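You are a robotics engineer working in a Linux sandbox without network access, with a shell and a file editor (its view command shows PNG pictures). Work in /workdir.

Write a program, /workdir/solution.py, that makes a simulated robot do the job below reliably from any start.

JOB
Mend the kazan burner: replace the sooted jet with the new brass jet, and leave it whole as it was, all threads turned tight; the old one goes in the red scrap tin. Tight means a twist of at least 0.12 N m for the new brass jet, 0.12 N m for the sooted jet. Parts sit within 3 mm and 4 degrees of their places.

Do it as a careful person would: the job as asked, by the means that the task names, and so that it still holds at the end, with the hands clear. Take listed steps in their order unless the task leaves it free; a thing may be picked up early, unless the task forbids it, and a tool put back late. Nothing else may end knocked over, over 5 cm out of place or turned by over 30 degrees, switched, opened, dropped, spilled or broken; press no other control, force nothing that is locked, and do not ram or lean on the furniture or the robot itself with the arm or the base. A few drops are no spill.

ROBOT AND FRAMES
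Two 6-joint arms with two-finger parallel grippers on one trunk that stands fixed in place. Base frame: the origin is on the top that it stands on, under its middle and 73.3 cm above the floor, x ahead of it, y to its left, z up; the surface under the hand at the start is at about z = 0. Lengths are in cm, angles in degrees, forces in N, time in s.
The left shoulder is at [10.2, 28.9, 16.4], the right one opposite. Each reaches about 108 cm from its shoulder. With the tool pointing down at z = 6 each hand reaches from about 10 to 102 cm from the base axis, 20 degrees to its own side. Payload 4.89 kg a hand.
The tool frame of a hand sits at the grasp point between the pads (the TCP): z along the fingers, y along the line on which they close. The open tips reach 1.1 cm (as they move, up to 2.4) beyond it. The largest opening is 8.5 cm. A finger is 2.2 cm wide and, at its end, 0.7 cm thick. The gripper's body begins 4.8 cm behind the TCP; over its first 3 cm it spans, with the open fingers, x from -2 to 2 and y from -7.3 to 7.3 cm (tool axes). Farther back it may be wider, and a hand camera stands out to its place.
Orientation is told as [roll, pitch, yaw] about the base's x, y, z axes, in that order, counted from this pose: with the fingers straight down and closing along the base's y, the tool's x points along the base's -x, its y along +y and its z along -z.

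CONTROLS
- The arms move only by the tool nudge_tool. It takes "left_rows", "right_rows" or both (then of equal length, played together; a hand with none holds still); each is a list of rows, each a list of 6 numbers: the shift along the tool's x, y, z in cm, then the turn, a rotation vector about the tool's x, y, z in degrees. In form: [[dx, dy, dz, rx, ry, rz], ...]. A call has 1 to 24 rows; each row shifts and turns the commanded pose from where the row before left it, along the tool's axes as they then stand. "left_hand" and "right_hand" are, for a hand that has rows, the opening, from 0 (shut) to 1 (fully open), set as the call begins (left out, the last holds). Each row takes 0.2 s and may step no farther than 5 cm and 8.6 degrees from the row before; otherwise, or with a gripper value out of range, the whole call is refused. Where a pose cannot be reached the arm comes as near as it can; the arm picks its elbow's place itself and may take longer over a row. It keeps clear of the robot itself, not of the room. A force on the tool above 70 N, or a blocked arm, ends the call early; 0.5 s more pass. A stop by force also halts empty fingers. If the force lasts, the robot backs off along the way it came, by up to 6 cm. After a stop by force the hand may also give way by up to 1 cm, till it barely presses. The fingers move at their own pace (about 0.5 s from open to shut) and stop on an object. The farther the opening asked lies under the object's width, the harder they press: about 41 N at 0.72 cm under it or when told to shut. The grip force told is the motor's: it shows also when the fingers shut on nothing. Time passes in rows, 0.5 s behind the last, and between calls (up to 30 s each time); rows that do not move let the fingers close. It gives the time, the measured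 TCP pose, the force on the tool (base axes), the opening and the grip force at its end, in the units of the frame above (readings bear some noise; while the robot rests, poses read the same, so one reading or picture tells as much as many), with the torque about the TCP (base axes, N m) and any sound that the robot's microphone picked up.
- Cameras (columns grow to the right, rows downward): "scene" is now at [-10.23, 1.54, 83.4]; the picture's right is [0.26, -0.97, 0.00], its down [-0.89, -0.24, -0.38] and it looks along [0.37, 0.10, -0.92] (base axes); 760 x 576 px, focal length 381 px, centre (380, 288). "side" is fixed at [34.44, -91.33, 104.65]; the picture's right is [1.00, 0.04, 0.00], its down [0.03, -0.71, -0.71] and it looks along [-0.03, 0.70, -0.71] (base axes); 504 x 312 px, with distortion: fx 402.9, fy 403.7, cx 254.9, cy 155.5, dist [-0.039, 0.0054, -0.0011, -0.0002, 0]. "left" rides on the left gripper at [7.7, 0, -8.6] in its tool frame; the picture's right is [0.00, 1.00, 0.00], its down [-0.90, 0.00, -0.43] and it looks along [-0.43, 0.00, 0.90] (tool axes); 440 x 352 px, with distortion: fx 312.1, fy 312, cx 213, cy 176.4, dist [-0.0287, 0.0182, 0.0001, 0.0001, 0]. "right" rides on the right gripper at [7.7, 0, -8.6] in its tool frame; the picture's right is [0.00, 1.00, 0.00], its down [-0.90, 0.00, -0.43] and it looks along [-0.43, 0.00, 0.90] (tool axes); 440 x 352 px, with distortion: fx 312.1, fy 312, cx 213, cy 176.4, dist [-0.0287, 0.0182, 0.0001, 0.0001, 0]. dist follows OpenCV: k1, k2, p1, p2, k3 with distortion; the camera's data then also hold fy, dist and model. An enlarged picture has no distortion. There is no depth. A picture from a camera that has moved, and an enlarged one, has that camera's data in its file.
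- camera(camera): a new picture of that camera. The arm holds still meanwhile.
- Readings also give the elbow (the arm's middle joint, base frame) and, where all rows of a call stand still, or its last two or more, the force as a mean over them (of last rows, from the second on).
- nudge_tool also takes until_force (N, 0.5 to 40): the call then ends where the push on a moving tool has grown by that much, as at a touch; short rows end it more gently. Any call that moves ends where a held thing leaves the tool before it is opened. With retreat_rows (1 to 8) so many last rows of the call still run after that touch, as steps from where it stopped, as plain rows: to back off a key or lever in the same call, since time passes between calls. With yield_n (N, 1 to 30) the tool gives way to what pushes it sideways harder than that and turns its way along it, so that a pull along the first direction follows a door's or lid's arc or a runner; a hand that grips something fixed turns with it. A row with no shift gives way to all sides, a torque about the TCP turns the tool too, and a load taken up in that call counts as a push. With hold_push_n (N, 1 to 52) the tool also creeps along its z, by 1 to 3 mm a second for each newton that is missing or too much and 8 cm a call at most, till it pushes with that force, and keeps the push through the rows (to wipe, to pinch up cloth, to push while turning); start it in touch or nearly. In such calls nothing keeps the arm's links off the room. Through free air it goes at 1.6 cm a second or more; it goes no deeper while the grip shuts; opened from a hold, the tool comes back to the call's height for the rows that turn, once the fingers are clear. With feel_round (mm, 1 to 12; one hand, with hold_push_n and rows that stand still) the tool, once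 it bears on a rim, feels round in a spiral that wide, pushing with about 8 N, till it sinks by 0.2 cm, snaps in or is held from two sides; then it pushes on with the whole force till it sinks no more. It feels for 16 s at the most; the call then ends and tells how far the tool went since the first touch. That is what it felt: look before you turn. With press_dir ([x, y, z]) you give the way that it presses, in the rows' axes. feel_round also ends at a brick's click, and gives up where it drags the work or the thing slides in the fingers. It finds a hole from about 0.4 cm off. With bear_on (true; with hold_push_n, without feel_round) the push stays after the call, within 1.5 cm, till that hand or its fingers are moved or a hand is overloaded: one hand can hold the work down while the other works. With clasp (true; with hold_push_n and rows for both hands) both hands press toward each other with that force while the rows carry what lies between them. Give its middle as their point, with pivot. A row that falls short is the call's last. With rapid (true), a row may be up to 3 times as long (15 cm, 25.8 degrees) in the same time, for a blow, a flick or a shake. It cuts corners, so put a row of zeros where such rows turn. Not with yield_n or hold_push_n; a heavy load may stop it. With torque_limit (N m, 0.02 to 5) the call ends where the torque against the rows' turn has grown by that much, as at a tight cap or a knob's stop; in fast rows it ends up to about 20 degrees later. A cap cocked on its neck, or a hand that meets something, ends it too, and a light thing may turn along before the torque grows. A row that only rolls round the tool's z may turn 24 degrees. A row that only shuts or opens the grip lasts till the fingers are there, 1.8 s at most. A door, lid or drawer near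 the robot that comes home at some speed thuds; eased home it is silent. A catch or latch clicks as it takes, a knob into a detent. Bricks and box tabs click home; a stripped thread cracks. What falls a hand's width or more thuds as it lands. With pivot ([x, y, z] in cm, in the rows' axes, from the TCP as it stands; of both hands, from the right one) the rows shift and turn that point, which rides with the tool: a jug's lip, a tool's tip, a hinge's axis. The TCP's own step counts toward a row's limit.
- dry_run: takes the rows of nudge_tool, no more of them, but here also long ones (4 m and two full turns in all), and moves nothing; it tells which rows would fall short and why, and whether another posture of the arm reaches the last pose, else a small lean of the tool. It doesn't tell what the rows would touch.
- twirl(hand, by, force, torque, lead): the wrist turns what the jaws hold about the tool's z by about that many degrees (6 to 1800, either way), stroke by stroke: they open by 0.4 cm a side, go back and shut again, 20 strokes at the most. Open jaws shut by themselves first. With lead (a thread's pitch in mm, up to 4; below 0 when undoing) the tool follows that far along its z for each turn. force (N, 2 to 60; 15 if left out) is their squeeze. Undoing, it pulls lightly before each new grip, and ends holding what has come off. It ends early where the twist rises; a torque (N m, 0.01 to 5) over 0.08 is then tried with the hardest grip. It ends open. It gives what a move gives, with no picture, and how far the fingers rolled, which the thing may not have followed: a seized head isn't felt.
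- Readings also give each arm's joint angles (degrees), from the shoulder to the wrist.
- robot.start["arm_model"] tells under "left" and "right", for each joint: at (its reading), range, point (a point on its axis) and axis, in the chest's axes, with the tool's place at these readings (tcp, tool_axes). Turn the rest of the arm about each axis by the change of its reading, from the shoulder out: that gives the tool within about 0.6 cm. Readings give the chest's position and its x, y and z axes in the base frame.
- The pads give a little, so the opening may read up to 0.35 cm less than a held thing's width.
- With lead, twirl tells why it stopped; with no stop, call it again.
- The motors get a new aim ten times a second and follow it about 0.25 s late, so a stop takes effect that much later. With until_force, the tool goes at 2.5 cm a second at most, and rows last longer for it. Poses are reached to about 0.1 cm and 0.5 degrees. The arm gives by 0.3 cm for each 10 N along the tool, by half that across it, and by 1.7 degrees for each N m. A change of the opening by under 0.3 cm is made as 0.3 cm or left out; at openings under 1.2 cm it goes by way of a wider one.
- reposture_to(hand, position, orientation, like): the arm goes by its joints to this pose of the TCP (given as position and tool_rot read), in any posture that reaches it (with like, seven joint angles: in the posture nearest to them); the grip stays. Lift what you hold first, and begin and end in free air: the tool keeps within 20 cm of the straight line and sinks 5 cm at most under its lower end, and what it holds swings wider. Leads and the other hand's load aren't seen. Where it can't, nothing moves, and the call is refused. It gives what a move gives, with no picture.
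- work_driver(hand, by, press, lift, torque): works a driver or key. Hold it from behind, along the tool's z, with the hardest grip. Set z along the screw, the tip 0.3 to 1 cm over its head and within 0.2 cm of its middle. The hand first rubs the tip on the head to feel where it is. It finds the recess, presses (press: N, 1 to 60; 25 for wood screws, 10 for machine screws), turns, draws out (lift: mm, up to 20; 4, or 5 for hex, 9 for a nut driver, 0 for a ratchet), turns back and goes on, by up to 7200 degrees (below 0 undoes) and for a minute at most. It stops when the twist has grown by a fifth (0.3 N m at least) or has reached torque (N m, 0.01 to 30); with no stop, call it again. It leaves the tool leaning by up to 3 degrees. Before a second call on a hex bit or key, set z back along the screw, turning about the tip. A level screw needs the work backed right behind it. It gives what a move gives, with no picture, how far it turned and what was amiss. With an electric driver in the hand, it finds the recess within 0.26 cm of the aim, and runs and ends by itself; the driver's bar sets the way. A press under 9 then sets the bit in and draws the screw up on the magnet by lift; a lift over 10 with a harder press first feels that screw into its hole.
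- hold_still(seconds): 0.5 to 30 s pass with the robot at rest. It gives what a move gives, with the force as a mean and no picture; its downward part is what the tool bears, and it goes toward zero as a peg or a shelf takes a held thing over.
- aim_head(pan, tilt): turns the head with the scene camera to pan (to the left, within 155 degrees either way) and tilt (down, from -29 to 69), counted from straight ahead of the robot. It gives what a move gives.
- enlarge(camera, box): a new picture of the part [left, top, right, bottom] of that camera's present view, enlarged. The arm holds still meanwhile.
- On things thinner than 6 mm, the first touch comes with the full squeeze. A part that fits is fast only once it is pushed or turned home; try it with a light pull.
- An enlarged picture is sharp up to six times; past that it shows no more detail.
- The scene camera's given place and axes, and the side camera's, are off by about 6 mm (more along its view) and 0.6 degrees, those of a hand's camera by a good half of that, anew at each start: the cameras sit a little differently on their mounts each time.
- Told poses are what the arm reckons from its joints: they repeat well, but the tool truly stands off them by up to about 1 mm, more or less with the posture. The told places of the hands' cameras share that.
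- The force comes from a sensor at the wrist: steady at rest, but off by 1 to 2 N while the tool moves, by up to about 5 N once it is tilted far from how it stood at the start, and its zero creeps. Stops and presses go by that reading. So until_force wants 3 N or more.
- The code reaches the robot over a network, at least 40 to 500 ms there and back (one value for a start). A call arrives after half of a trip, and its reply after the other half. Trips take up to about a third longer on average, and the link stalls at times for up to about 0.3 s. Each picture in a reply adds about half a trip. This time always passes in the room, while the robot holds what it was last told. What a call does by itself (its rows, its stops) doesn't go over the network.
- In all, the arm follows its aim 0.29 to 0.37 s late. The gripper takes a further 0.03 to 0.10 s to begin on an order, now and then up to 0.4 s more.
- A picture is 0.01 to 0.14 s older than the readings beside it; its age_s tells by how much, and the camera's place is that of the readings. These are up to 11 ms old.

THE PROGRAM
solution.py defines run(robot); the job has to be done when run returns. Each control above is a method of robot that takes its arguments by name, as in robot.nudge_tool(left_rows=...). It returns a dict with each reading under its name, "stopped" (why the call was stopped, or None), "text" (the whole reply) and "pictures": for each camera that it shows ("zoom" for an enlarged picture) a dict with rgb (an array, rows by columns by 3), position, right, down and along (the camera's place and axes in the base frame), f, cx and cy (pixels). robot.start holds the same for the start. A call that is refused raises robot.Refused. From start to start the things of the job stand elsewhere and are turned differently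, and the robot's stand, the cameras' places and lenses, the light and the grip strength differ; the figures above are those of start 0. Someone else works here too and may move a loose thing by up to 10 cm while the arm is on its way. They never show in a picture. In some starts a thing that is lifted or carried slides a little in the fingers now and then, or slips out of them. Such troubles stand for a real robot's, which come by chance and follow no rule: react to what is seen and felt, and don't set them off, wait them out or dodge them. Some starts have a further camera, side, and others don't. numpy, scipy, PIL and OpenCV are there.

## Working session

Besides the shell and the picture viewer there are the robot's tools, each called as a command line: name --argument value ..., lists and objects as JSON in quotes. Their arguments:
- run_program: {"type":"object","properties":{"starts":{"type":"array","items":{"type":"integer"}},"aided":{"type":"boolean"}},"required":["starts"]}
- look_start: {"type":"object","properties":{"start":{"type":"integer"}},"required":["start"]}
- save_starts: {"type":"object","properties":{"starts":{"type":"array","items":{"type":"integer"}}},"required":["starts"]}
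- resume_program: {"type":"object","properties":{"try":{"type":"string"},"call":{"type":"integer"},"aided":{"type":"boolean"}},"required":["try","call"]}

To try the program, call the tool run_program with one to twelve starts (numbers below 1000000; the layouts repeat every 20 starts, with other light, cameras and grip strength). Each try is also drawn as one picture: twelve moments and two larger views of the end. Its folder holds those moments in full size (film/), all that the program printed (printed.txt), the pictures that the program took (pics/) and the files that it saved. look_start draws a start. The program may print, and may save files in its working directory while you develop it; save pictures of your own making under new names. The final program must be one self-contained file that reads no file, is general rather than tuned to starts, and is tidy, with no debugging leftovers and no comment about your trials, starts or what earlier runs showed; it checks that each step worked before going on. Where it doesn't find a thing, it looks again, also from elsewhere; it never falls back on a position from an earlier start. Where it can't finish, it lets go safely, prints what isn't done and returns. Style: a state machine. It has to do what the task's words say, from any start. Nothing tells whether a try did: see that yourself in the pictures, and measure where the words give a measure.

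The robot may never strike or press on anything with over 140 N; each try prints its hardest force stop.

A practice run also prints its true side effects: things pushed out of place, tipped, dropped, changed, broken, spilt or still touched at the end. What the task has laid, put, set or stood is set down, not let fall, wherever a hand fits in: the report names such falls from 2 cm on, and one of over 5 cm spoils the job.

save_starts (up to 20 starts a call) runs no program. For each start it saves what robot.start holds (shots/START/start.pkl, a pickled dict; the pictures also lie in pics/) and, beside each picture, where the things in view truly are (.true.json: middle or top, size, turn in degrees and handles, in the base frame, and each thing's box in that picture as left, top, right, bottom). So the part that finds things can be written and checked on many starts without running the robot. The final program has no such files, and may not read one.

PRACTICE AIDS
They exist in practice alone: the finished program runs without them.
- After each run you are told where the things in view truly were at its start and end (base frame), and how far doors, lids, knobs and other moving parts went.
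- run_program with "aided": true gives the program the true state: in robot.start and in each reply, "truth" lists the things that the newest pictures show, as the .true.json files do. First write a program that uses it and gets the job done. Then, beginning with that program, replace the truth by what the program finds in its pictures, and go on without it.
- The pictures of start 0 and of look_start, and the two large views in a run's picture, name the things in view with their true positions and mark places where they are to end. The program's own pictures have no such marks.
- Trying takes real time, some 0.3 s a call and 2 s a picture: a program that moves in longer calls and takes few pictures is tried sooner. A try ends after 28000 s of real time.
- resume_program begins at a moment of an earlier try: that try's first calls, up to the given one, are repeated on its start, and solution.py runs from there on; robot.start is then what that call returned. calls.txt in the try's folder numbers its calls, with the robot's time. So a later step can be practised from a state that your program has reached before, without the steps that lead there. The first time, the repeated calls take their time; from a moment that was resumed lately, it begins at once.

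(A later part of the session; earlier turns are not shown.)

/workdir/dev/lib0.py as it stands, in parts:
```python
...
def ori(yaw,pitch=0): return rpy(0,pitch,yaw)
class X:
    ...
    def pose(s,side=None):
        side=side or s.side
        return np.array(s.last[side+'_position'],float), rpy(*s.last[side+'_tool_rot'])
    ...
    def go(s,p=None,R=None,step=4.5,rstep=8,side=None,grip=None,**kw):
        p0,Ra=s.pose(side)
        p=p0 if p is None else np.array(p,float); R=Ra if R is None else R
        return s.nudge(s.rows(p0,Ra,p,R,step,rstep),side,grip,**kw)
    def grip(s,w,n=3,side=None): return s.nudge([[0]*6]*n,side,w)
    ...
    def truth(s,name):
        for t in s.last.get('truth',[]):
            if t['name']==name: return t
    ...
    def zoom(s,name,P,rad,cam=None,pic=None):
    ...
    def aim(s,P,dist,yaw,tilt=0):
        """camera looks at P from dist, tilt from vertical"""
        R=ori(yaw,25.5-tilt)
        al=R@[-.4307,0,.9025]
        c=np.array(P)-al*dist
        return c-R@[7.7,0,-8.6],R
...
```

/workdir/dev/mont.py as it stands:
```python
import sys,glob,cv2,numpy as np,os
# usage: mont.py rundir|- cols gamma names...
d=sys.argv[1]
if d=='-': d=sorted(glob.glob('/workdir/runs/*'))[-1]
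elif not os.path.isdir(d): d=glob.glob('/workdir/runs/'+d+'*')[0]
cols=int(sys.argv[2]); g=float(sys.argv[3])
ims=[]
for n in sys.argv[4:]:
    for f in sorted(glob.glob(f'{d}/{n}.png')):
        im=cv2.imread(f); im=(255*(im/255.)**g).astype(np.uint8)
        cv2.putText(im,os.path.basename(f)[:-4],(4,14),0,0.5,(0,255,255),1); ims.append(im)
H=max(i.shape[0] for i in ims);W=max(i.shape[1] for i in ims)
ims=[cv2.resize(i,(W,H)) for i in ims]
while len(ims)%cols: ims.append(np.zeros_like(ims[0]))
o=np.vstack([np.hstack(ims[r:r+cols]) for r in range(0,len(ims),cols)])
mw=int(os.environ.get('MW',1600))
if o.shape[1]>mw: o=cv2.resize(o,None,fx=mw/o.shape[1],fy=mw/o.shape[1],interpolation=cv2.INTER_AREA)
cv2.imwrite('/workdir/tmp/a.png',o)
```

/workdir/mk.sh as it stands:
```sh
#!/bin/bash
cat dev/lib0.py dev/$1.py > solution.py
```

run_program --starts '[9,3,11,12,5,16]' --aided true

```text
start 9: the program ran to its end; ended at 34 s after 28 calls; force stops 0; side effects: none; picture: runs/015_start9/film.png
truly, at the start (base frame, cm): burner head middle [32.0, 10.0, 6.9], turned -90.0 degrees; brass flame ring middle [32.0, 10.0, 10.9], turned -90.0 degrees; flame cap middle [32.0, 10.0, 11.8], turned -90.0 degrees; kazan support ring middle [32.0, 10.0, 13.5], turned -90.0 degrees; new brass jet middle [9.5, -3.7, 1.2], turned 35.0 degrees; sooted jet middle [32.0, 10.0, 6.1], turned -90.0 degrees; gorelka scrap top [22.2, -9.8, 0.4], turned 55.0 degrees; leaflet middle [56.6, -15.7, 13.3], turned -86.0 degrees; red scrap tin middle [22.2, -9.8, 1.3], turned 55.0 degrees
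truly, at the end (base frame, cm): burner head middle [32.0, 10.0, 6.9], turned -90.0 degrees; brass flame ring middle [32.0, 10.0, 10.9], turned -90.0 degrees; flame cap middle [32.0, 10.0, 11.8], turned -90.0 degrees; kazan support ring middle [32.0, 10.0, 13.5], turned -90.0 degrees; new brass jet middle [9.5, -3.7, 1.2], turned 35.0 degrees; sooted jet middle [32.0, 10.0, 6.1], turned -90.0 degrees; gorelka scrap top [22.2, -9.8, 0.4], turned 55.0 degrees
[ 23.04  -1.69 115.59]
cam t 7.5 [45.23, 42.04, 52.97] [-0.2, 25.2, 0.0] F [-3.1, -1.2, 0.3] T [0.18, -0.39, -0.08] w 8.53 0.1 stop:  []
cam t 10.5 [43.14, 5.0, 52.89] [0.3, 25.8, 0.0] F [-2.8, -1.2, -0.7] T [0.17, -0.29, -0.09] w 8.53 0.0 stop:  []
cam t 11.9 [43.17, -0.41, 52.77] [0.1, 25.6, 0.0] F [-2.6, -0.9, 0.0] T [0.12, -0.32, -0.05] w 8.53 0.0 stop:  []
view t 15.3 [35.29, 9.95, 31.48] [-0.2, 25.3, -0.1] F [-2.3, -1.4, -0.7] T [0.19, -0.24, -0.09] w 8.53 0.0 stop:  []
view t 19.7 [32.01, 6.78, 31.42] [-0.1, 25.3, -90.0] F [0.7, 1.3, -0.2] T [-0.14, 0.1, 0.03] w 8.53 0.0 stop:  []
view t 26.2 [32.01, 13.18, 31.42] [-0.5, 25.7, 89.8] F [-0.2, -3.0, -0.9] T [0.32, -0.03, 0.02] w 8.53 0.0 stop:  []
view t 30.6 [24.91, 9.97, 28.22] [-0.2, -9.8, -0.1] F [1.1, -0.6, 0.2] T [0.08, 0.17, 0.01] w 8.53 0.0 stop:  []
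tin [22.2, -9.8, 0.4] jet [9.5, -3.7, 1.2]
left tin 8 {'every row is in reach': ''} every row is in reach
left jet0 8  every row is in reach
left jet180 9  every row is in reach
right tin 7  every row is in reach
right jet0 8  every row is in reach
right jet180 9  right hand would fall short: row 6, 7, 8, 9 (row 6: joint 6 at its end (1 is at the shoulder); short by 8.4 cm and 21.0 degrees; another posture of the arm reaches the last pose)

start 3: the program ran to its end; ended at 32 s after 28 calls; force stops 0; side effects: none; picture: runs/015_start3/film.png
truly, at the start (base frame, cm): burner head middle [37.0, 5.0, 6.9], turned -90.0 degrees; brass flame ring middle [37.0, 5.0, 10.9], turned -90.0 degrees; flame cap middle [37.0, 5.0, 11.8], turned -90.0 degrees; kazan support ring middle [37.0, 5.0, 13.5], turned -90.0 degrees; new brass jet middle [24.5, -27.3, 1.2], turned -119.0 degrees; gorelka scrap top [20.4, -3.8, 0.4], turned 74.0 degrees; leaflet middle [62.7, -10.7, 13.3], turned -99.0 degrees
truly, at the end (base frame, cm): burner head middle [37.0, 5.0, 6.9], turned -90.0 degrees; brass flame ring middle [37.0, 5.0, 10.9], turned -90.0 degrees; flame cap middle [37.0, 5.0, 11.8], turned -90.0 degrees; kazan support ring middle [37.0, 5.0, 13.5], turned -90.0 degrees; new brass jet middle [24.5, -27.3, 1.2], turned -119.0 degrees; sooted jet middle [37.0, 5.0, 6.1], turned -90.0 degrees; gorelka scrap top [20.4, -3.8, 0.4], turned 74.0 degrees
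[ 12.73 -70.4   71.43]
cam t 6.4 [45.31, 42.08, 52.91] [-0.3, 25.3, -0.1] F [0.5, -0.1, -0.8] T [0.01, 0.14, 0.0] w 8.53 0.0 stop:  []
cam t 9.2 [43.14, 4.96, 52.76] [0.2, 25.9, -0.1] F [0.1, 0.1, -0.7] T [-0.03, 0.07, 0.01] w 8.53 0.0 stop:  []
cam t 10.6 [43.17, -0.53, 52.74] [-0.1, 25.3, -0.3] F [-0.1, 0.4, -0.9] T [-0.07, 0.07, 0.04] w 8.53 0.1 stop:  []
view t 13.6 [40.19, 4.99, 31.41] [0.1, 25.7, 0.2] F [0.0, 0.0, -0.3] T [-0.01, 0.03, 0.02] w 8.53 0.1 stop:  []
view t 17.8 [37.06, 1.75, 31.37] [0.0, 25.5, -89.7] F [0.3, 1.1, -0.4] T [-0.11, 0.05, 0.03] w 8.53 0.0 stop:  []
view t 24.1 [36.94, 8.21, 31.45] [-0.3, 25.5, 90.1] F [-0.4, -0.4, 0.8] T [0.12, -0.05, 0.03] w 8.53 0.1 stop:  []
view t 28.3 [29.96, 5.02, 28.18] [0.0, -9.3, 0.2] F [0.0, 0.0, 0.7] T [0.01, 0.03, 0.01] w 8.53 0.1 stop:  []
tin [20.4, -3.8, 0.4] jet [24.5, -27.3, 1.2]
left tin 8 {'every row is in reach': ''} every row is in reach
left jet0 10  left hand would fall short: row 8, 9, 10 (row 8: the arm would meet the other arm; short by 5.0 cm and 0.0 degrees; no clear posture reaches the last pose from here; it does with the tool turned by [7.0, 13.0, 0.0] degrees about the base axes)
left jet180 10  left hand would fall short: row 8, 9, 10 (row 8: the arm would meet the other arm; short by 5.0 cm and 0.0 degrees; no clear posture reaches the last pose from here; it does with the tool turned by [-4.0, 14.0, 0.0] degrees about the base axes)
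right tin 8  every row is in reach
right jet0 8  right hand would fall short: row 8 (row 8: the arm would meet the robot's body; short by 1.6 cm and 0.0 degrees; no clear posture reaches the last pose from here; it does with the tool turned by [7.0, 13.0, 0.0] degrees about the base axes)
right jet180 6  right hand would fall short: row 6 (row 6: the arm would meet the robot's body; short by 1.6 cm and 0.0 degrees; no clear posture reaches the last pose from here; it does with the tool turned by [-7.0, -13.0, 0.0] degrees about the base axes)

start 11: the program ran to its end; ended at 35 s after 28 calls; force stops 0; side effects: none; picture: runs/015_start11/film.png
truly, at the start (base frame, cm): burner head middle [32.0, 10.0, 6.9], turned -90.0 degrees; brass flame ring middle [32.0, 10.0, 10.9], turned -90.0 degrees; flame cap middle [32.0, 10.0, 11.8], turned -90.0 degrees; kazan support ring middle [32.0, 10.0, 13.5], turned -90.0 degrees; new brass jet middle [13.0, 5.3, 1.2], turned 107.0 degrees; gorelka scrap top [13.7, -10.9, 0.4], turned 93.0 degrees; leaflet middle [54.5, -13.0, 13.3], turned -90.0 degrees
truly, at the end (base frame, cm): burner head middle [32.0, 10.0, 6.9], turned -90.0 degrees; brass flame ring middle [32.0, 10.0, 10.9], turned -90.0 degrees; flame cap middle [32.0, 10.0, 11.8], turned -90.0 degrees; kazan support ring middle [32.0, 10.0, 13.5], turned -90.0 degrees; new brass jet middle [13.0, 5.3, 1.2], turned 107.0 degrees; sooted jet middle [32.0, 10.0, 6.1], turned -90.0 degrees; gorelka scrap top [13.7, -10.9, 0.4], turned 93.0 degrees
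[  24.67 -102.7    91.61]
cam t 6.9 [45.28, 42.02, 52.98] [-0.1, 25.1, 0.0] F [-0.2, 0.3, -0.5] T [-0.04, -0.01, -0.02] w 8.52 0.1 stop:  []
cam t 9.8 [43.2, 5.03, 52.82] [0.2, 25.8, 0.0] F [0.0, 1.4, 0.0] T [-0.17, -0.02, 0.05] w 8.52 0.1 stop:  []
cam t 11.4 [43.18, -0.4, 52.72] [0.0, 25.8, 0.0] F [-0.3, 0.6, -0.6] T [-0.08, 0.0, 0.0] w 8.52 0.0 stop:  []
view t 14.9 [35.34, 9.95, 31.46] [0.1, 25.6, 0.0] F [0.2, 0.3, -0.1] T [-0.04, 0.01, -0.01] w 8.52 0.0 stop:  []
view t 19.5 [31.92, 6.76, 31.48] [0.1, 25.3, -89.9] F [2.4, 1.6, 1.5] T [-0.32, 0.29, 0.13] w 8.52 0.1 stop:  []
view t 26.2 [31.97, 13.26, 31.45] [-0.2, 25.3, 90.1] F [-1.6, -2.0, -0.6] T [0.26, -0.19, 0.09] w 8.52 0.1 stop:  []
view t 30.7 [24.93, 9.98, 28.2] [-0.1, -9.5, -0.2] F [0.3, -0.1, 0.9] T [0.02, 0.07, 0.01] w 8.52 0.0 stop:  []
tin [13.7, -10.9, 0.4] jet [13.0, 5.3, 1.2]
left tin 9 {'every row is in reach': ''} every row is in reach
left jet0 8  every row is in reach
left jet180 8  every row is in reach
right tin 8  every row is in reach
right jet0 9  every row is in reach
right jet180 9  every row is in reach

start 12: the program ran to its end; ended at 41 s after 28 calls; force stops 0; side effects: none; picture: runs/015_start12/film.png
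truly, at the start (base frame, cm): burner head middle [32.0, 10.0, 6.9], turned -90.0 degrees; brass flame ring middle [32.0, 10.0, 10.9], turned -90.0 degrees; flame cap middle [32.0, 10.0, 11.8], turned -90.0 degrees; kazan support ring middle [32.0, 10.0, 13.5], turned -90.0 degrees; new brass jet middle [14.1, -11.2, 1.2], turned -139.0 degrees; gorelka scrap top [27.8, -8.6, 0.4], turned 48.0 degrees; leaflet middle [55.9, -7.2, 13.3], turned -99.0 degrees
truly, at the end (base frame, cm): burner head middle [32.0, 10.0, 6.9], turned -90.0 degrees; brass flame ring middle [32.0, 10.0, 10.9], turned -90.0 degrees; flame cap middle [32.0, 10.0, 11.8], turned -90.0 degrees; kazan support ring middle [32.0, 10.0, 13.5], turned -90.0 degrees; new brass jet middle [14.1, -11.2, 1.2], turned -139.0 degrees; sooted jet middle [32.0, 10.0, 6.1], turned -90.0 degrees; gorelka scrap top [27.8, -8.6, 0.4], turned 48.0 degrees
[ 8.15 76.46 68.07]
cam t 7.4 [45.24, 41.97, 52.84] [-0.1, 25.2, -0.1] F [0.8, -2.0, -1.0] T [0.25, 0.18, -0.14] w 8.53 0.1 stop:  []
cam t 10.8 [43.19, 4.97, 52.88] [0.4, 25.7, -0.2] F [1.0, -1.6, 0.5] T [0.17, 0.12, -0.08] w 8.53 0.1 stop:  []
cam t 13.0 [43.22, -0.24, 52.83] [0.0, 25.7, 0.1] F [1.0, -1.4, -0.3] T [0.16, 0.17, -0.08] w 8.53 0.0 stop:  []
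view t 17.3 [35.22, 9.97, 31.44] [-0.2, 25.1, 0.0] F [0.7, -1.5, -0.5] T [0.16, 0.11, -0.07] w 8.53 0.0 stop:  []
view t 22.6 [31.94, 6.79, 31.43] [-0.1, 25.6, -89.9] F [0.6, 0.1, 1.6] T [-0.13, 0.07, 0.06] w 8.53 0.0 stop:  []
view t 30.0 [31.99, 13.18, 31.47] [-0.1, 25.4, 89.9] F [0.9, 0.2, -0.6] T [-0.05, 0.11, -0.11] w 8.53 0.1 stop:  []
view t 35.3 [24.96, 9.99, 28.19] [-0.3, -9.4, 0.3] F [0.0, 0.7, 0.7] T [-0.09, 0.03, -0.04] w 8.53 0.1 stop:  []
tin [27.8, -8.6, 0.4] jet [14.1, -11.2, 1.2]
left tin 8 {'every row is in reach': ''} every row is in reach
left jet0 9  every row is in reach
left jet180 9  every row is in reach
right tin 7  every row is in reach
right jet0 9  right hand would fall short: row 6, 7, 8, 9 (row 6: joint 6 at its end (1 is at the shoulder); short by 3.0 cm and 9.0 degrees; another posture of the arm reaches the last pose)
right jet180 7  every row is in reach

start 5: the program ran to its end; ended at 33 s after 28 calls; force stops 0; side effects: none; picture: runs/015_start5/film.png
truly, at the start (base frame, cm): burner head middle [37.0, 15.0, 6.9], turned -90.0 degrees; brass flame ring middle [37.0, 15.0, 10.9], turned -90.0 degrees; flame cap middle [37.0, 15.0, 11.8], turned -90.0 degrees; kazan support ring middle [37.0, 15.0, 13.5], turned -90.0 degrees; new brass jet middle [13.4, 4.7, 1.2], turned 82.0 degrees; gorelka scrap top [30.4, -10.1, 0.4], turned 175.0 degrees; leaflet middle [64.3, -15.6, 13.3], turned -85.0 degrees; red scrap tin middle [30.4, -10.1, 1.3], turned 175.0 degrees
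truly, at the end (base frame, cm): burner head middle [37.0, 15.0, 6.9], turned -90.0 degrees; brass flame ring middle [37.0, 15.0, 10.9], turned -90.0 degrees; flame cap middle [37.0, 15.0, 11.8], turned -90.0 degrees; kazan support ring middle [37.0, 15.0, 13.5], turned -90.0 degrees; new brass jet middle [13.4, 4.7, 1.2], turned 82.0 degrees; sooted jet middle [37.0, 15.0, 6.1], turned -90.0 degrees; gorelka scrap top [30.4, -10.1, 0.4], turned 175.0 degrees; red scrap tin middle [30.4, -10.1, 1.3], turned 175.0 degrees
[31.93 61.55 94.21]
cam t 7.8 [45.29, 42.01, 52.92] [0.0, 25.4, -0.1] F [-0.9, -0.9, -0.5] T [0.13, -0.11, -0.06] w 8.52 0.1 stop:  []
cam t 11.0 [43.28, 5.03, 52.88] [0.2, 25.6, -0.1] F [-1.4, -0.4, -1.3] T [0.05, -0.13, -0.02] w 8.52 0.0 stop:  []
cam t 12.8 [43.19, -0.4, 52.81] [0.0, 25.5, 0.0] F [-0.8, -0.2, -0.7] T [0.04, -0.07, -0.01] w 8.52 0.1 stop:  []
view t 16.7 [40.32, 15.01, 31.49] [-0.2, 25.6, -0.1] F [-0.9, -1.1, -1.1] T [0.13, -0.08, -0.05] w 8.52 0.0 stop:  []
view t 21.6 [37.02, 11.66, 31.44] [0.3, 25.3, -90.0] F [-0.1, 0.5, -1.7] T [0.02, 0.0, 0.0] w 8.52 0.0 stop:  []
view t 27.1 [36.88, 15.37, 31.41] [-0.1, 25.2, 162.4] F [0.6, 0.9, 0.9] T [-0.1, 0.16, -0.04] w 8.52 0.1 stop:  []
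view t 29.8 [36.77, 15.3, 31.4] [-0.1, 25.2, 161.9] F [0.4, 1.2, 1.0] T [-0.15, 0.13, -0.06] w 8.52 0.1 stop:  []
tin [30.4, -10.1, 0.4] jet [13.4, 4.7, 1.2]
left tin 10 {'left hand would fall short': 'row 1, 2, 3, 4, 5, 6, 7, 8, 9, 10 (row 1: joint 6 at its end (1 is at the shoulder); short by 3.7 cm and 22.0 degrees; another posture of the arm reaches the last pose)'} left hand would fall short: row 1, 2, 3, 4, 5, 6, 7, 8, 9, 10 (row 1: joint 6 at its end (1 is at the shoulder); short by 3.7 cm and 22.0 degrees; another posture of the arm reaches the last pose)
left jet0 7  left hand would fall short: row 1, 2, 3, 4, 5, 6, 7 (row 1: joint 6 at its end (1 is at the shoulder); short by 6.2 cm and 20.0 degrees; another posture of the arm reaches the last pose)
left jet180 8  every row is in reach
right tin 7  every row is in reach
right jet0 9  every row is in reach
right jet180 9  every row is in reach

start 16: the program ran to its end; ended at 38 s after 28 calls; force stops 0; side effects: none; picture: runs/015_start16/film.png
truly, at the start (base frame, cm): burner head middle [32.0, 10.0, 6.9], turned -90.0 degrees; brass flame ring middle [32.0, 10.0, 10.9], turned -90.0 degrees; flame cap middle [32.0, 10.0, 11.8], turned -90.0 degrees; kazan support ring middle [32.0, 10.0, 13.5], turned -90.0 degrees; new brass jet middle [14.8, -2.3, 1.2], turned -162.0 degrees; gorelka scrap top [25.3, -6.7, 0.4], turned -35.0 degrees; leaflet middle [57.3, -15.0, 13.3], turned -96.0 degrees
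truly, at the end (base frame, cm): burner head middle [32.0, 10.0, 6.9], turned -90.0 degrees; brass flame ring middle [32.0, 10.0, 10.9], turned -90.0 degrees; flame cap middle [32.0, 10.0, 11.8], turned -90.0 degrees; kazan support ring middle [32.0, 10.0, 13.5], turned -90.0 degrees; new brass jet middle [14.8, -2.3, 1.2], turned -162.0 degrees; sooted jet middle [32.0, 10.0, 6.1], turned -90.0 degrees; gorelka scrap top [25.3, -6.7, 0.4], turned -35.0 degrees
[  43.77 -125.54  119.51]
cam t 7.3 [45.27, 42.04, 52.94] [0.1, 25.2, 0.0] F [-0.6, -1.7, -0.3] T [0.22, -0.08, -0.08] w 8.52 0.0 stop:  []
cam t 10.5 [43.26, 4.9, 52.95] [0.0, 25.8, -0.1] F [-0.9, -1.9, 0.2] T [0.23, -0.11, -0.09] w 8.52 0.0 stop:  []
cam t 12.3 [43.28, -0.33, 52.84] [-0.3, 25.5, 0.0] F [-1.0, -1.5, 0.4] T [0.18, -0.14, -0.06] w 8.52 0.1 stop:  []
view t 16.2 [35.26, 9.91, 31.45] [-0.2, 25.1, -0.5] F [-0.9, -1.7, 0.3] T [0.22, -0.14, -0.08] w 8.52 0.1 stop:  []
view t 21.1 [31.99, 6.72, 31.44] [0.2, 25.3, -89.7] F [0.0, -0.3, -2.6] T [0.21, -0.01, 0.02] w 8.52 0.0 stop:  []
view t 28.2 [32.02, 13.31, 31.47] [0.1, 25.7, 89.7] F [0.5, 0.4, 2.6] T [0.1, 0.08, -0.02] w 8.52 0.0 stop:  []
view t 33.1 [24.97, 10.03, 28.19] [0.0, -9.2, 0.1] F [0.6, 1.0, 0.1] T [-0.15, 0.09, -0.03] w 8.52 0.1 stop:  []
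tin [25.3, -6.7, 0.4] jet [14.8, -2.3, 1.2]
left tin 8 {'every row is in reach': ''} every row is in reach
left jet0 10  every row is in reach
left jet180 8  every row is in reach
right tin 7  every row is in reach
right jet0 10  right hand would fall short: row 6, 7, 8, 9, 10 (row 6: joint 6 at its end (1 is at the shoulder); short by 2.4 cm and 7.0 degrees; another posture of the arm reaches the last pose)
right jet180 8  every row is in reach
```

```bash
cd /workdir; python3 - <<'E'
import cv2,numpy as np,glob
rows=[]
for n in ['sv0','sv1','cal0']:
    rows.append(np.hstack([cv2.imread(d+f'/{n}.png') for d in sorted(glob.glob('runs/015_*'))[:6]]))
o=np.vstack(rows); cv2.imwrite('tmp/a.png',cv2.resize(o,None,fx=.75,fy=.75,interpolation=cv2.INTER_AREA))
print(sorted(glob.glob('runs/015_*')))
E
```

```text
['runs/015_start11', 'runs/015_start12', 'runs/015_start16', 'runs/015_start3', 'runs/015_start5', 'runs/015_start9']
```

View /workdir/tmp/a.png

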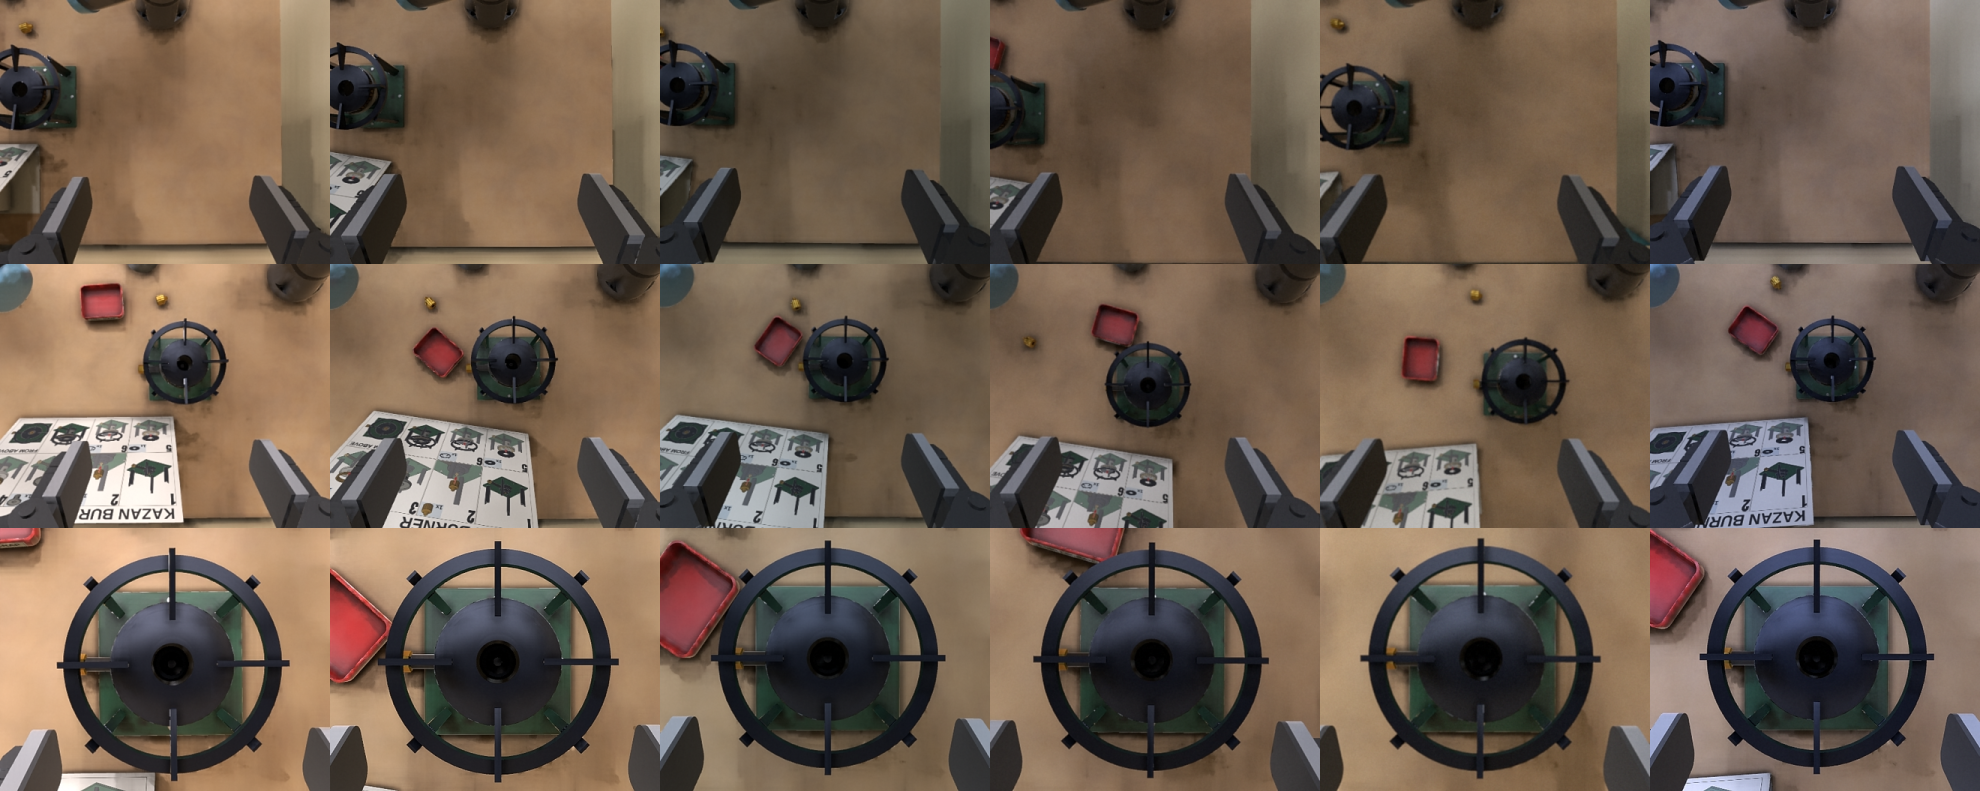

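```bash
cd /workdir; cat > dev/e12.py <<'E'
def run(robot):
    x=X(robot)
    things=dict(head=([52,32,6],7),flame=([36,41.9,1],6),cap=([36,56.2,1],6),ring=([55,52,1.5],10.5),tin=([29,-15,1],7),base=([37,15,6],11),soot=([37,15,5],3.5),jet=([25,0,1.2],2.2))
    for n,(P,rad) in things.items():
        for k,(yaw,tilt) in enumerate([(0,0),(-90,0),(0 if n in('head','ring','flame','cap') else -60,45)]):
            p,R=x.aim(P,30 if n not in('soot','jet') else 26,yaw,tilt)
            if p[2]<19: p,R=x.aim(P,38,yaw,tilt)
            x.go(p,R,grip=8.5); x.go(p,R); x.zoom(f'{n}{k}',P,rad)
        x.go(x.pose()[0]*[1,1,0]+[0,0,28])
E
./mk.sh e12
```

```text
(no output)
```

resume_program --try "009_start1" --call 60

```text
start 1: the program ran to its end; ended at 207 s after 80 calls; force stops 0; side effects: none; picture: runs/016_start1/film.png
truly, at the start (base frame, cm): burner head middle [37.0, 15.0, 6.9], turned -90.0 degrees; brass flame ring middle [37.0, 15.0, 10.9], turned -90.0 degrees; flame cap middle [37.0, 15.0, 11.8], turned -90.0 degrees; kazan support ring middle [37.0, 15.0, 13.5], turned -90.0 degrees; new brass jet middle [25.0, 0.0, 1.2], turned -105.0 degrees; gorelka scrap top [29.0, -15.0, 0.4], turned -90.0 degrees; leaflet middle [60.0, -19.1, 13.3], turned -84.0 degrees; red scrap tin middle [29.0, -15.0, 1.3], turned -90.0 degrees
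truly, at the end (base frame, cm): burner head middle [52.0, 32.0, 3.9], turned -90.0 degrees; brass flame ring middle [36.0, 41.9, 0.9], turned -88.0 degrees; flame cap middle [36.0, 56.2, 0.7], turned -90.0 degrees; kazan support ring middle [55.0, 52.0, 1.7], turned -90.0 degrees; new brass jet middle [25.0, 0.0, 1.2], turned -105.0 degrees; sooted jet middle [37.0, 15.0, 6.1], turned -90.0 degrees; gorelka scrap top [29.0, -15.0, 0.4], turned -90.0 degrees; red scrap tin middle [29.0, -15.0, 1.3], turned -90.0 degrees
```

```bash
cd /workdir; MW=1760 python3 dev/mont.py - 4 0.7 head0 head2 flame0 flame2 cap0 cap2 ring0 ring2 tin0 tin2 jet0 jet2
```

```text
(no output)
```

View /workdir/tmp/a.png

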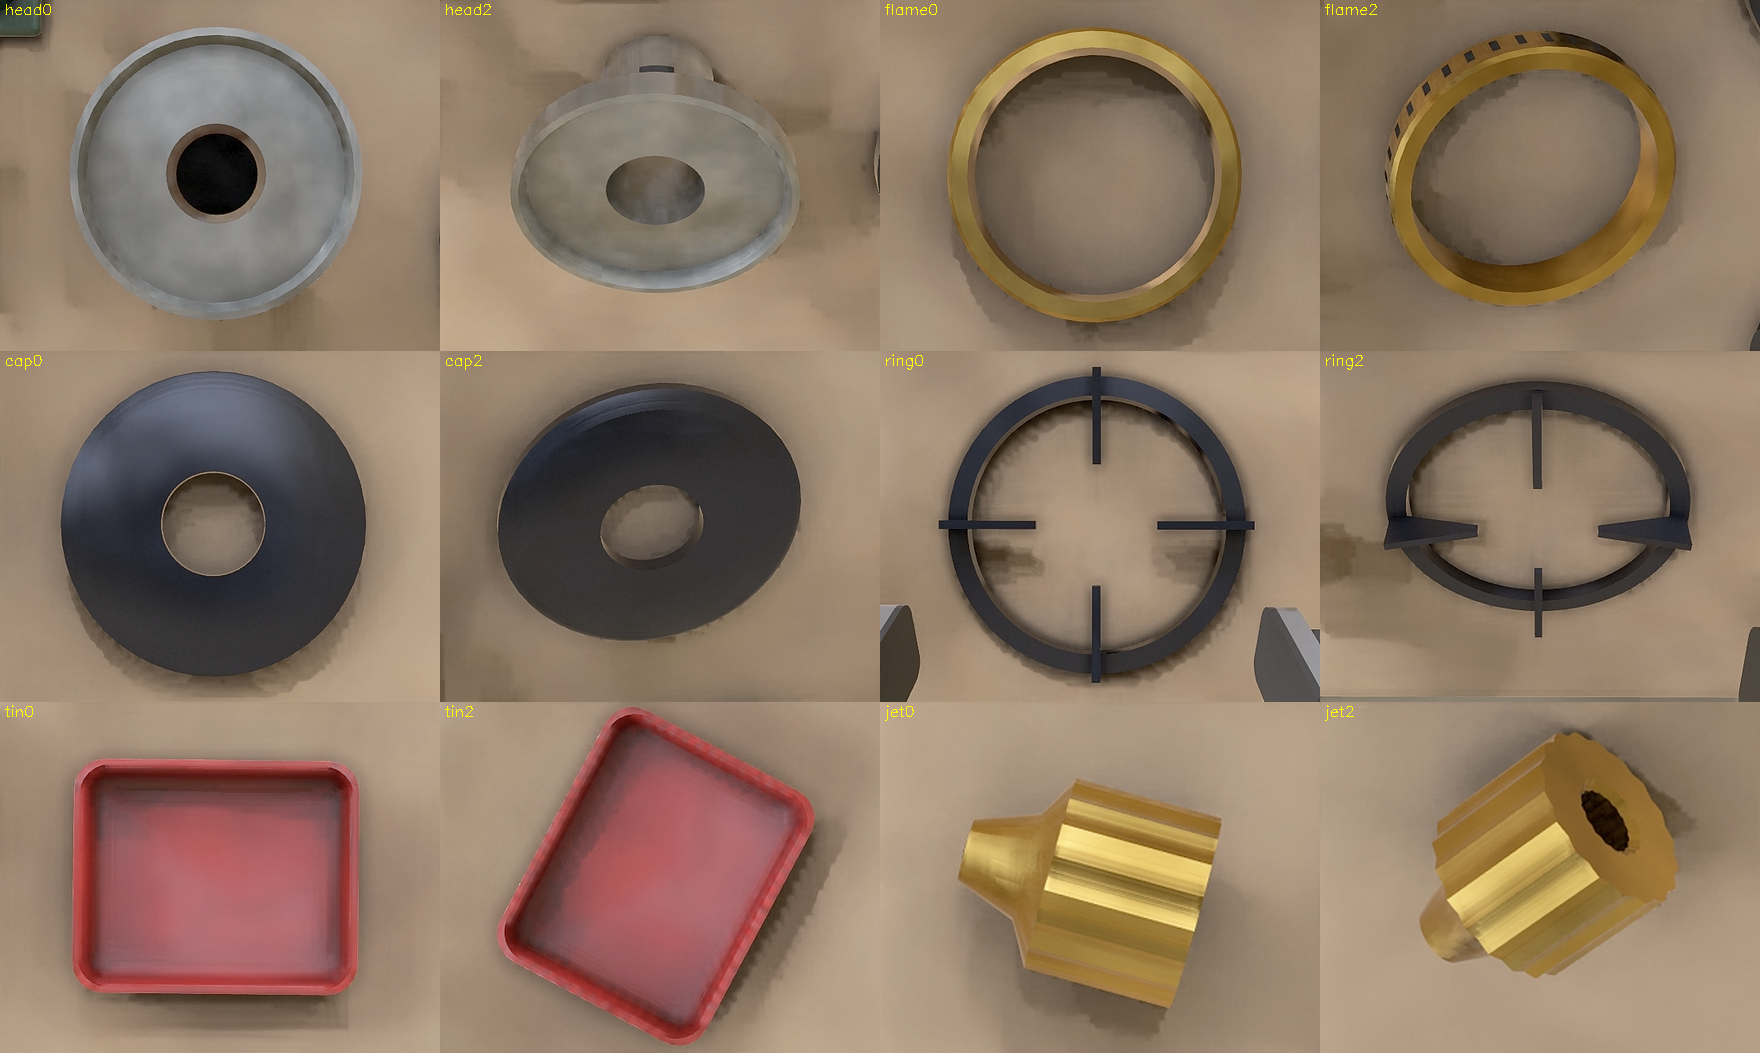

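```bash
cd /workdir; cat > dev/e13.py <<'E'
LOG=open('log.txt','w')
def log(*a): print(*a,file=LOG,flush=True)
def T(x,name):
    r=x.r.camera(camera='left')
    for t in r['truth']:
        if name in t['name']: return t
    r=x.r.camera(camera='scene')
    for t in r['truth']:
        if name in t['name']: return t
def rel(x,name,tag):
    t=T(x,name); p,R=x.pose()
    if t is None: log('  ',tag,'unseen'); return
    log('  ',tag,np.round(np.array(t['centre'])-p,1),t['yaw'],t['tilt'],'w',x.last['left_grip_width'],'Fz',x.last['left_ft_force'][2],(x.last['stopped'] or '')[:60])
    return t
PARTS=[('support',6.45,2.6,6.6,11.8,19),('cap',3.55,2.0,5.2,11.1,17.5),('flame ring',4.6,3.3,2.4,10.0,18.5),('head',3.7,8.2,5.2,3.0,18)]
def move(x,part,a,b,up):
    name,r,h,wo,_,lift=part
    log(name,np.round(a,1),'->',np.round(b,1))
    G=np.array(a)+[0,r,h]; D=np.array(b)+[0,r,h]
    if name=='head': lift=22.5
    x.go([G[0],G[1],22],ori(0),grip=wo); x.go(G+[0,0,3]); x.go(G+[0,0,3])
    x.go(G,step=.6,until_force=5)
    if x.last['stopped']: log('   descent stopped',x.pose()[0]-G)
    x.grip(0,4); rel(x,name,'grip')
    x.go([G[0],G[1],lift],step=1.5); rel(x,name,'lift')
    if x.last['stopped']: return False
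    x.go([D[0],D[1],lift],step=2.5); rel(x,name,'carry')
    if x.last['stopped']: log('   at',x.pose()[0],T(x,name)); return False
    x.go(D+[0,0,3],step=2);
    if x.last['stopped']: log('   at',x.pose()[0],T(x,name)); return False
    x.go(D+[0,0,3]); rel(x,name,'over')
    x.go(D+[0,0,-1],step=.3,until_force=9); rel(x,name,'down %.2f'%(x.pose()[0][2]-D[2]))
    x.grip(wo); x.go([D[0],D[1],22]); t=T(x,name); log('   set',t and (np.round(np.array(t['centre'])[:2]-b[:2],1),t['foot_top_z'],t['yaw'],t['tilt']))
    return True
def run(robot):
    x=X(robot)
    B=np.array(x.truth('burner head')['centre']); B[2]=0
    x.go(x.pose('right')[0]*[1,1,0]+[0,0,44],side='right'); x.go([38,-48,44],ori(0),side='right')
    x.go(x.pose()[0]*[1,1,0]+[0,0,36]); x.go(B+[0,0,36],ori(0))
    spots=[np.array(s+(0.,)) for s in [(55,54),(36,56),(36,40),(52,35)]]
    for P,s in zip(PARTS,spots):
        if not move(x,P,B+[0,0,P[4]],s,0): return
    for P,s in list(zip(PARTS,spots))[::-1]:
        x.go(s+[4,0,25]); t=T(x,P[0]); a=np.array(t['centre']); a[2]=0
        if not move(x,P,a,B+[0,0,P[4]],1): return
    log('done')
E
./mk.sh e13
```

```text
(no output)
```

run_program --starts '[0,1,2,4,6,7,8,10,13,14]' --aided true

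```text
start 0: the program ran to its end; ended at 208 s after 156 calls; force stops 0; side effects: none; picture: runs/017_start0/film.png
truly, at the start (base frame, cm): burner head middle [37.0, 15.0, 6.9], turned -90.0 degrees; brass flame ring middle [37.0, 15.0, 10.9], turned -90.0 degrees; flame cap middle [37.0, 15.0, 11.8], turned -90.0 degrees; kazan support ring middle [37.0, 15.0, 13.5], turned -90.0 degrees; new brass jet middle [20.9, -0.3, 1.2], turned 26.0 degrees; gorelka scrap top [28.2, -11.5, 0.4], turned 38.0 degrees; leaflet middle [52.6, -19.4, 13.3], turned -106.0 degrees; red scrap tin middle [28.2, -11.5, 1.3], turned 38.0 degrees
truly, at the end (base frame, cm): burner head middle [37.0, 15.1, 6.9], turned -90.0 degrees; brass flame ring middle [37.0, 15.2, 10.9], turned -89.0 degrees; flame cap middle [37.0, 15.3, 11.8], turned -90.0 degrees; kazan support ring middle [37.1, 15.0, 13.5], turned -90.0 degrees; new brass jet middle [20.9, -0.3, 1.2], turned 26.0 degrees; sooted jet middle [37.0, 15.0, 6.1], turned -90.0 degrees; gorelka scrap top [28.2, -11.5, 0.4], turned 38.0 degrees; red scrap tin middle [28.2, -11.5, 1.3], turned 38.0 degrees

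start 1: the program ran to its end; ended at 112 s after 86 calls; force stops 0; side effects: none; picture: runs/017_start1/film.png
truly, at the start (base frame, cm): burner head middle [37.0, 15.0, 6.9], turned -90.0 degrees; brass flame ring middle [37.0, 15.0, 10.9], turned -90.0 degrees; flame cap middle [37.0, 15.0, 11.8], turned -90.0 degrees; kazan support ring middle [37.0, 15.0, 13.5], turned -90.0 degrees; new brass jet middle [25.0, 0.0, 1.2], turned -105.0 degrees; gorelka scrap top [29.0, -15.0, 0.4], turned -90.0 degrees; leaflet middle [60.0, -19.1, 13.3], turned -84.0 degrees; red scrap tin middle [29.0, -15.0, 1.3], turned -90.0 degrees
truly, at the end (base frame, cm): burner head middle [53.5, 42.4, 4.6], turned -85.0 degrees; brass flame ring middle [36.1, 40.1, 0.9], turned -91.0 degrees; flame cap middle [36.0, 56.2, 0.7], turned -87.0 degrees; kazan support ring middle [55.1, 54.0, 1.7], turned -90.0 degrees; new brass jet middle [25.0, 0.0, 1.2], turned -105.0 degrees; sooted jet middle [37.0, 15.0, 6.1], turned -90.0 degrees; gorelka scrap top [29.0, -15.0, 0.4], turned -90.0 degrees

start 2: the program ran to its end; ended at 228 s after 149 calls; force stops 0; side effects: none; picture: runs/017_start2/film.png
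truly, at the start (base frame, cm): burner head middle [37.0, 15.0, 6.9], turned -90.0 degrees; brass flame ring middle [37.0, 15.0, 10.9], turned -90.0 degrees; flame cap middle [37.0, 15.0, 11.8], turned -90.0 degrees; kazan support ring middle [37.0, 15.0, 13.5], turned -90.0 degrees; new brass jet middle [27.5, -3.7, 1.2], turned 153.0 degrees; gorelka scrap top [29.0, -15.0, 0.4], turned -90.0 degrees; leaflet middle [65.1, 1.1, 13.3], turned -93.0 degrees
truly, at the end (base frame, cm): burner head middle [37.0, 15.0, 6.9], turned -89.0 degrees; brass flame ring middle [37.0, 15.1, 10.9], turned -90.0 degrees; flame cap middle [37.0, 15.2, 11.8], turned -90.0 degrees; kazan support ring middle [47.3, 39.7, 1.7], turned -90.0 degrees; new brass jet middle [27.5, -3.7, 1.2], turned 153.0 degrees; gorelka scrap top [29.0, -15.0, 0.4], turned -90.0 degrees; leaflet middle [65.1, 1.1, 13.3], turned -93.0 degrees

start 4: the program ran to its end; ended at 229 s after 156 calls; force stops 0; side effects: none; picture: runs/017_start4/film.png
truly, at the start (base frame, cm): burner head middle [37.0, 5.0, 6.9], turned -90.0 degrees; brass flame ring middle [37.0, 5.0, 10.9], turned -90.0 degrees; flame cap middle [37.0, 5.0, 11.8], turned -90.0 degrees; kazan support ring middle [37.0, 5.0, 13.5], turned -90.0 degrees; new brass jet middle [39.5, -9.8, 1.2], turned 104.0 degrees; gorelka scrap top [20.4, -7.9, 0.4], turned -86.0 degrees; leaflet middle [63.5, -15.4, 13.3], turned -97.0 degrees
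truly, at the end (base frame, cm): burner head middle [37.0, 5.1, 6.9], turned -90.0 degrees; flame cap middle [37.0, 5.2, 11.8], turned -91.0 degrees; kazan support ring middle [37.0, 5.1, 13.5], turned -90.0 degrees; new brass jet middle [39.5, -9.8, 1.2], turned 104.0 degrees; sooted jet middle [37.0, 5.0, 6.1], turned -90.0 degrees; gorelka scrap top [20.4, -7.9, 0.4], turned -86.0 degrees; red scrap tin middle [20.4, -7.9, 1.3], turned -86.0 degrees; leaflet middle [63.5, -15.4, 13.3], turned -97.0 degrees

start 6: the program ran to its end; ended at 94 s after 69 calls; force stops 0; side effects: none; picture: runs/017_start6/film.png
truly, at the start (base frame, cm): burner head middle [32.0, 10.0, 6.9], turned -90.0 degrees; brass flame ring middle [32.0, 10.0, 10.9], turned -90.0 degrees; flame cap middle [32.0, 10.0, 11.8], turned -90.0 degrees; kazan support ring middle [32.0, 10.0, 13.5], turned -90.0 degrees; new brass jet middle [30.3, -8.5, 1.2], turned 135.0 degrees; gorelka scrap top [16.0, -14.0, 0.4], turned -15.0 degrees; leaflet middle [59.1, -21.8, 13.3], turned -88.0 degrees
truly, at the end (base frame, cm): burner head middle [52.4, 49.3, 5.6], turned 66.0 degrees; brass flame ring middle [36.1, 40.1, 0.9], turned -90.0 degrees; flame cap middle [36.0, 56.3, 0.7], turned -90.0 degrees; kazan support ring middle [55.0, 54.2, 1.7], turned -91.0 degrees; new brass jet middle [30.3, -8.5, 1.2], turned 135.0 degrees; sooted jet middle [32.0, 10.0, 6.1], turned -90.0 degrees; gorelka scrap top [16.0, -14.0, 0.4], turned -15.0 degrees

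start 7: the program ran to its end; ended at 45 s after 30 calls; force stops 0; side effects: none; picture: runs/017_start7/film.png
truly, at the start (base frame, cm): burner head middle [32.0, 10.0, 6.9], turned -90.0 degrees; brass flame ring middle [32.0, 10.0, 10.9], turned -90.0 degrees; flame cap middle [32.0, 10.0, 11.8], turned -90.0 degrees; kazan support ring middle [32.0, 10.0, 13.5], turned -90.0 degrees; new brass jet middle [33.5, -21.9, 1.2], turned -52.0 degrees; gorelka scrap top [30.7, -10.4, 0.4], turned -97.0 degrees; leaflet middle [48.8, -22.5, 13.3], turned -87.0 degrees; red scrap tin middle [30.7, -10.4, 1.3], turned -97.0 degrees
truly, at the end (base frame, cm): burner head middle [31.9, 10.1, 6.9], turned -90.0 degrees; brass flame ring middle [31.9, 10.1, 10.9], turned -90.0 degrees; flame cap middle [31.9, 10.1, 11.8], turned -88.0 degrees; kazan support ring middle [55.0, 54.0, 1.7], turned -90.0 degrees; new brass jet middle [33.5, -21.9, 1.2], turned -52.0 degrees; gorelka scrap top [30.7, -10.4, 0.4], turned -97.0 degrees; red scrap tin middle [30.7, -10.4, 1.3], turned -97.0 degrees; leaflet middle [48.8, -22.5, 13.3], turned -87.0 degrees

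start 8: the program ran to its end; ended at 18 s after 15 calls; force stops 0; side effects: none; picture: runs/017_start8/film.png
truly, at the start (base frame, cm): burner head middle [37.0, 15.0, 6.9], turned -90.0 degrees; brass flame ring middle [37.0, 15.0, 10.9], turned -90.0 degrees; flame cap middle [37.0, 15.0, 11.8], turned -90.0 degrees; kazan support ring middle [37.0, 15.0, 13.5], turned -90.0 degrees; new brass jet middle [23.5, 10.2, 1.2], turned -19.0 degrees; gorelka scrap top [29.0, -15.0, 0.4], turned -90.0 degrees; leaflet middle [65.4, -3.5, 13.3], turned -90.0 degrees; red scrap tin middle [29.0, -15.0, 1.3], turned -90.0 degrees
truly, at the end (base frame, cm): burner head middle [37.0, 15.0, 6.9], turned -92.0 degrees; brass flame ring middle [37.1, 15.0, 10.9], turned -94.0 degrees; flame cap middle [37.1, 15.0, 11.8], turned -94.0 degrees; kazan support ring middle [46.8, 27.0, 2.1], turned -97.0 degrees; new brass jet middle [23.5, 10.2, 1.2], turned -19.0 degrees; gorelka scrap top [29.0, -15.0, 0.4], turned -90.0 degrees; leaflet middle [65.4, -3.5, 13.3], turned -90.0 degrees

start 10: the program ran to its end; ended at 223 s after 156 calls; force stops 0; side effects: none; picture: runs/017_start10/film.png
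truly, at the start (base frame, cm): burner head middle [32.0, 10.0, 6.9], turned -90.0 degrees; brass flame ring middle [32.0, 10.0, 10.9], turned -90.0 degrees; flame cap middle [32.0, 10.0, 11.8], turned -90.0 degrees; kazan support ring middle [32.0, 10.0, 13.5], turned -90.0 degrees; new brass jet middle [25.1, -1.7, 1.2], turned 84.0 degrees; gorelka scrap top [28.4, -13.1, 0.4], turned -7.0 degrees; leaflet middle [57.0, -22.2, 13.3], turned -86.0 degrees; red scrap tin middle [28.4, -13.1, 1.3], turned -7.0 degrees
truly, at the end (base frame, cm): burner head middle [32.0, 10.0, 6.9], turned -91.0 degrees; brass flame ring middle [32.0, 10.1, 10.9], turned -91.0 degrees; flame cap middle [32.1, 10.2, 11.8], turned -90.0 degrees; kazan support ring middle [32.0, 10.0, 13.5], turned -90.0 degrees; new brass jet middle [25.1, -1.7, 1.2], turned 84.0 degrees; sooted jet middle [32.0, 10.0, 6.1], turned -90.0 degrees; gorelka scrap top [28.4, -13.1, 0.4], turned -7.0 degrees; red scrap tin middle [28.4, -13.1, 1.3], turned -7.0 degrees

start 13: the program ran to its end; ended at 206 s after 156 calls; force stops 0; side effects: none; picture: runs/017_start13/film.png
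truly, at the start (base frame, cm): burner head middle [37.0, 15.0, 6.9], turned -90.0 degrees; brass flame ring middle [37.0, 15.0, 10.9], turned -90.0 degrees; flame cap middle [37.0, 15.0, 11.8], turned -90.0 degrees; kazan support ring middle [37.0, 15.0, 13.5], turned -90.0 degrees; new brass jet middle [16.4, -6.1, 1.2], turned 37.0 degrees; gorelka scrap top [29.0, -15.0, 0.4], turned -90.0 degrees; leaflet middle [64.6, -20.3, 13.3], turned -90.0 degrees; red scrap tin middle [29.0, -15.0, 1.3], turned -90.0 degrees
truly, at the end (base frame, cm): burner head middle [37.1, 15.0, 6.9], turned -91.0 degrees; brass flame ring middle [37.0, 15.1, 10.9], turned -91.0 degrees; flame cap middle [37.0, 15.2, 11.8], turned -91.0 degrees; kazan support ring middle [36.9, 15.1, 13.5], turned -90.0 degrees; new brass jet middle [16.4, -6.1, 1.2], turned 37.0 degrees; sooted jet middle [37.0, 15.0, 6.1], turned -90.0 degrees; gorelka scrap top [29.0, -15.0, 0.4], turned -90.0 degrees; red scrap tin middle [29.0, -15.0, 1.3], turned -90.0 degrees

start 14: the program ran to its end; ended at 120 s after 89 calls; force stops 0; side effects: none; picture: runs/017_start14/film.png
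truly, at the start (base frame, cm): burner head middle [32.0, 10.0, 6.9], turned -90.0 degrees; brass flame ring middle [32.0, 10.0, 10.9], turned -90.0 degrees; flame cap middle [32.0, 10.0, 11.8], turned -90.0 degrees; kazan support ring middle [32.0, 10.0, 13.5], turned -90.0 degrees; new brass jet middle [25.2, -11.4, 1.2], turned 130.0 degrees; gorelka scrap top [12.9, -4.0, 0.4], turned 88.0 degrees; leaflet middle [57.8, -6.3, 13.3], turned -90.0 degrees
truly, at the end (base frame, cm): burner head middle [48.6, 26.5, 4.0], turned -50.0 degrees; brass flame ring middle [36.0, 40.1, 0.9], turned -90.0 degrees; flame cap middle [36.0, 56.3, 0.7], turned -90.0 degrees; kazan support ring middle [55.0, 54.2, 1.7], turned -90.0 degrees; new brass jet middle [25.2, -11.4, 1.2], turned 130.0 degrees; sooted jet middle [32.0, 10.0, 6.1], turned -90.0 degrees; gorelka scrap top [12.9, -4.0, 0.4], turned 88.0 degrees; leaflet middle [57.8, -6.3, 13.3], turned -90.0 degrees
```

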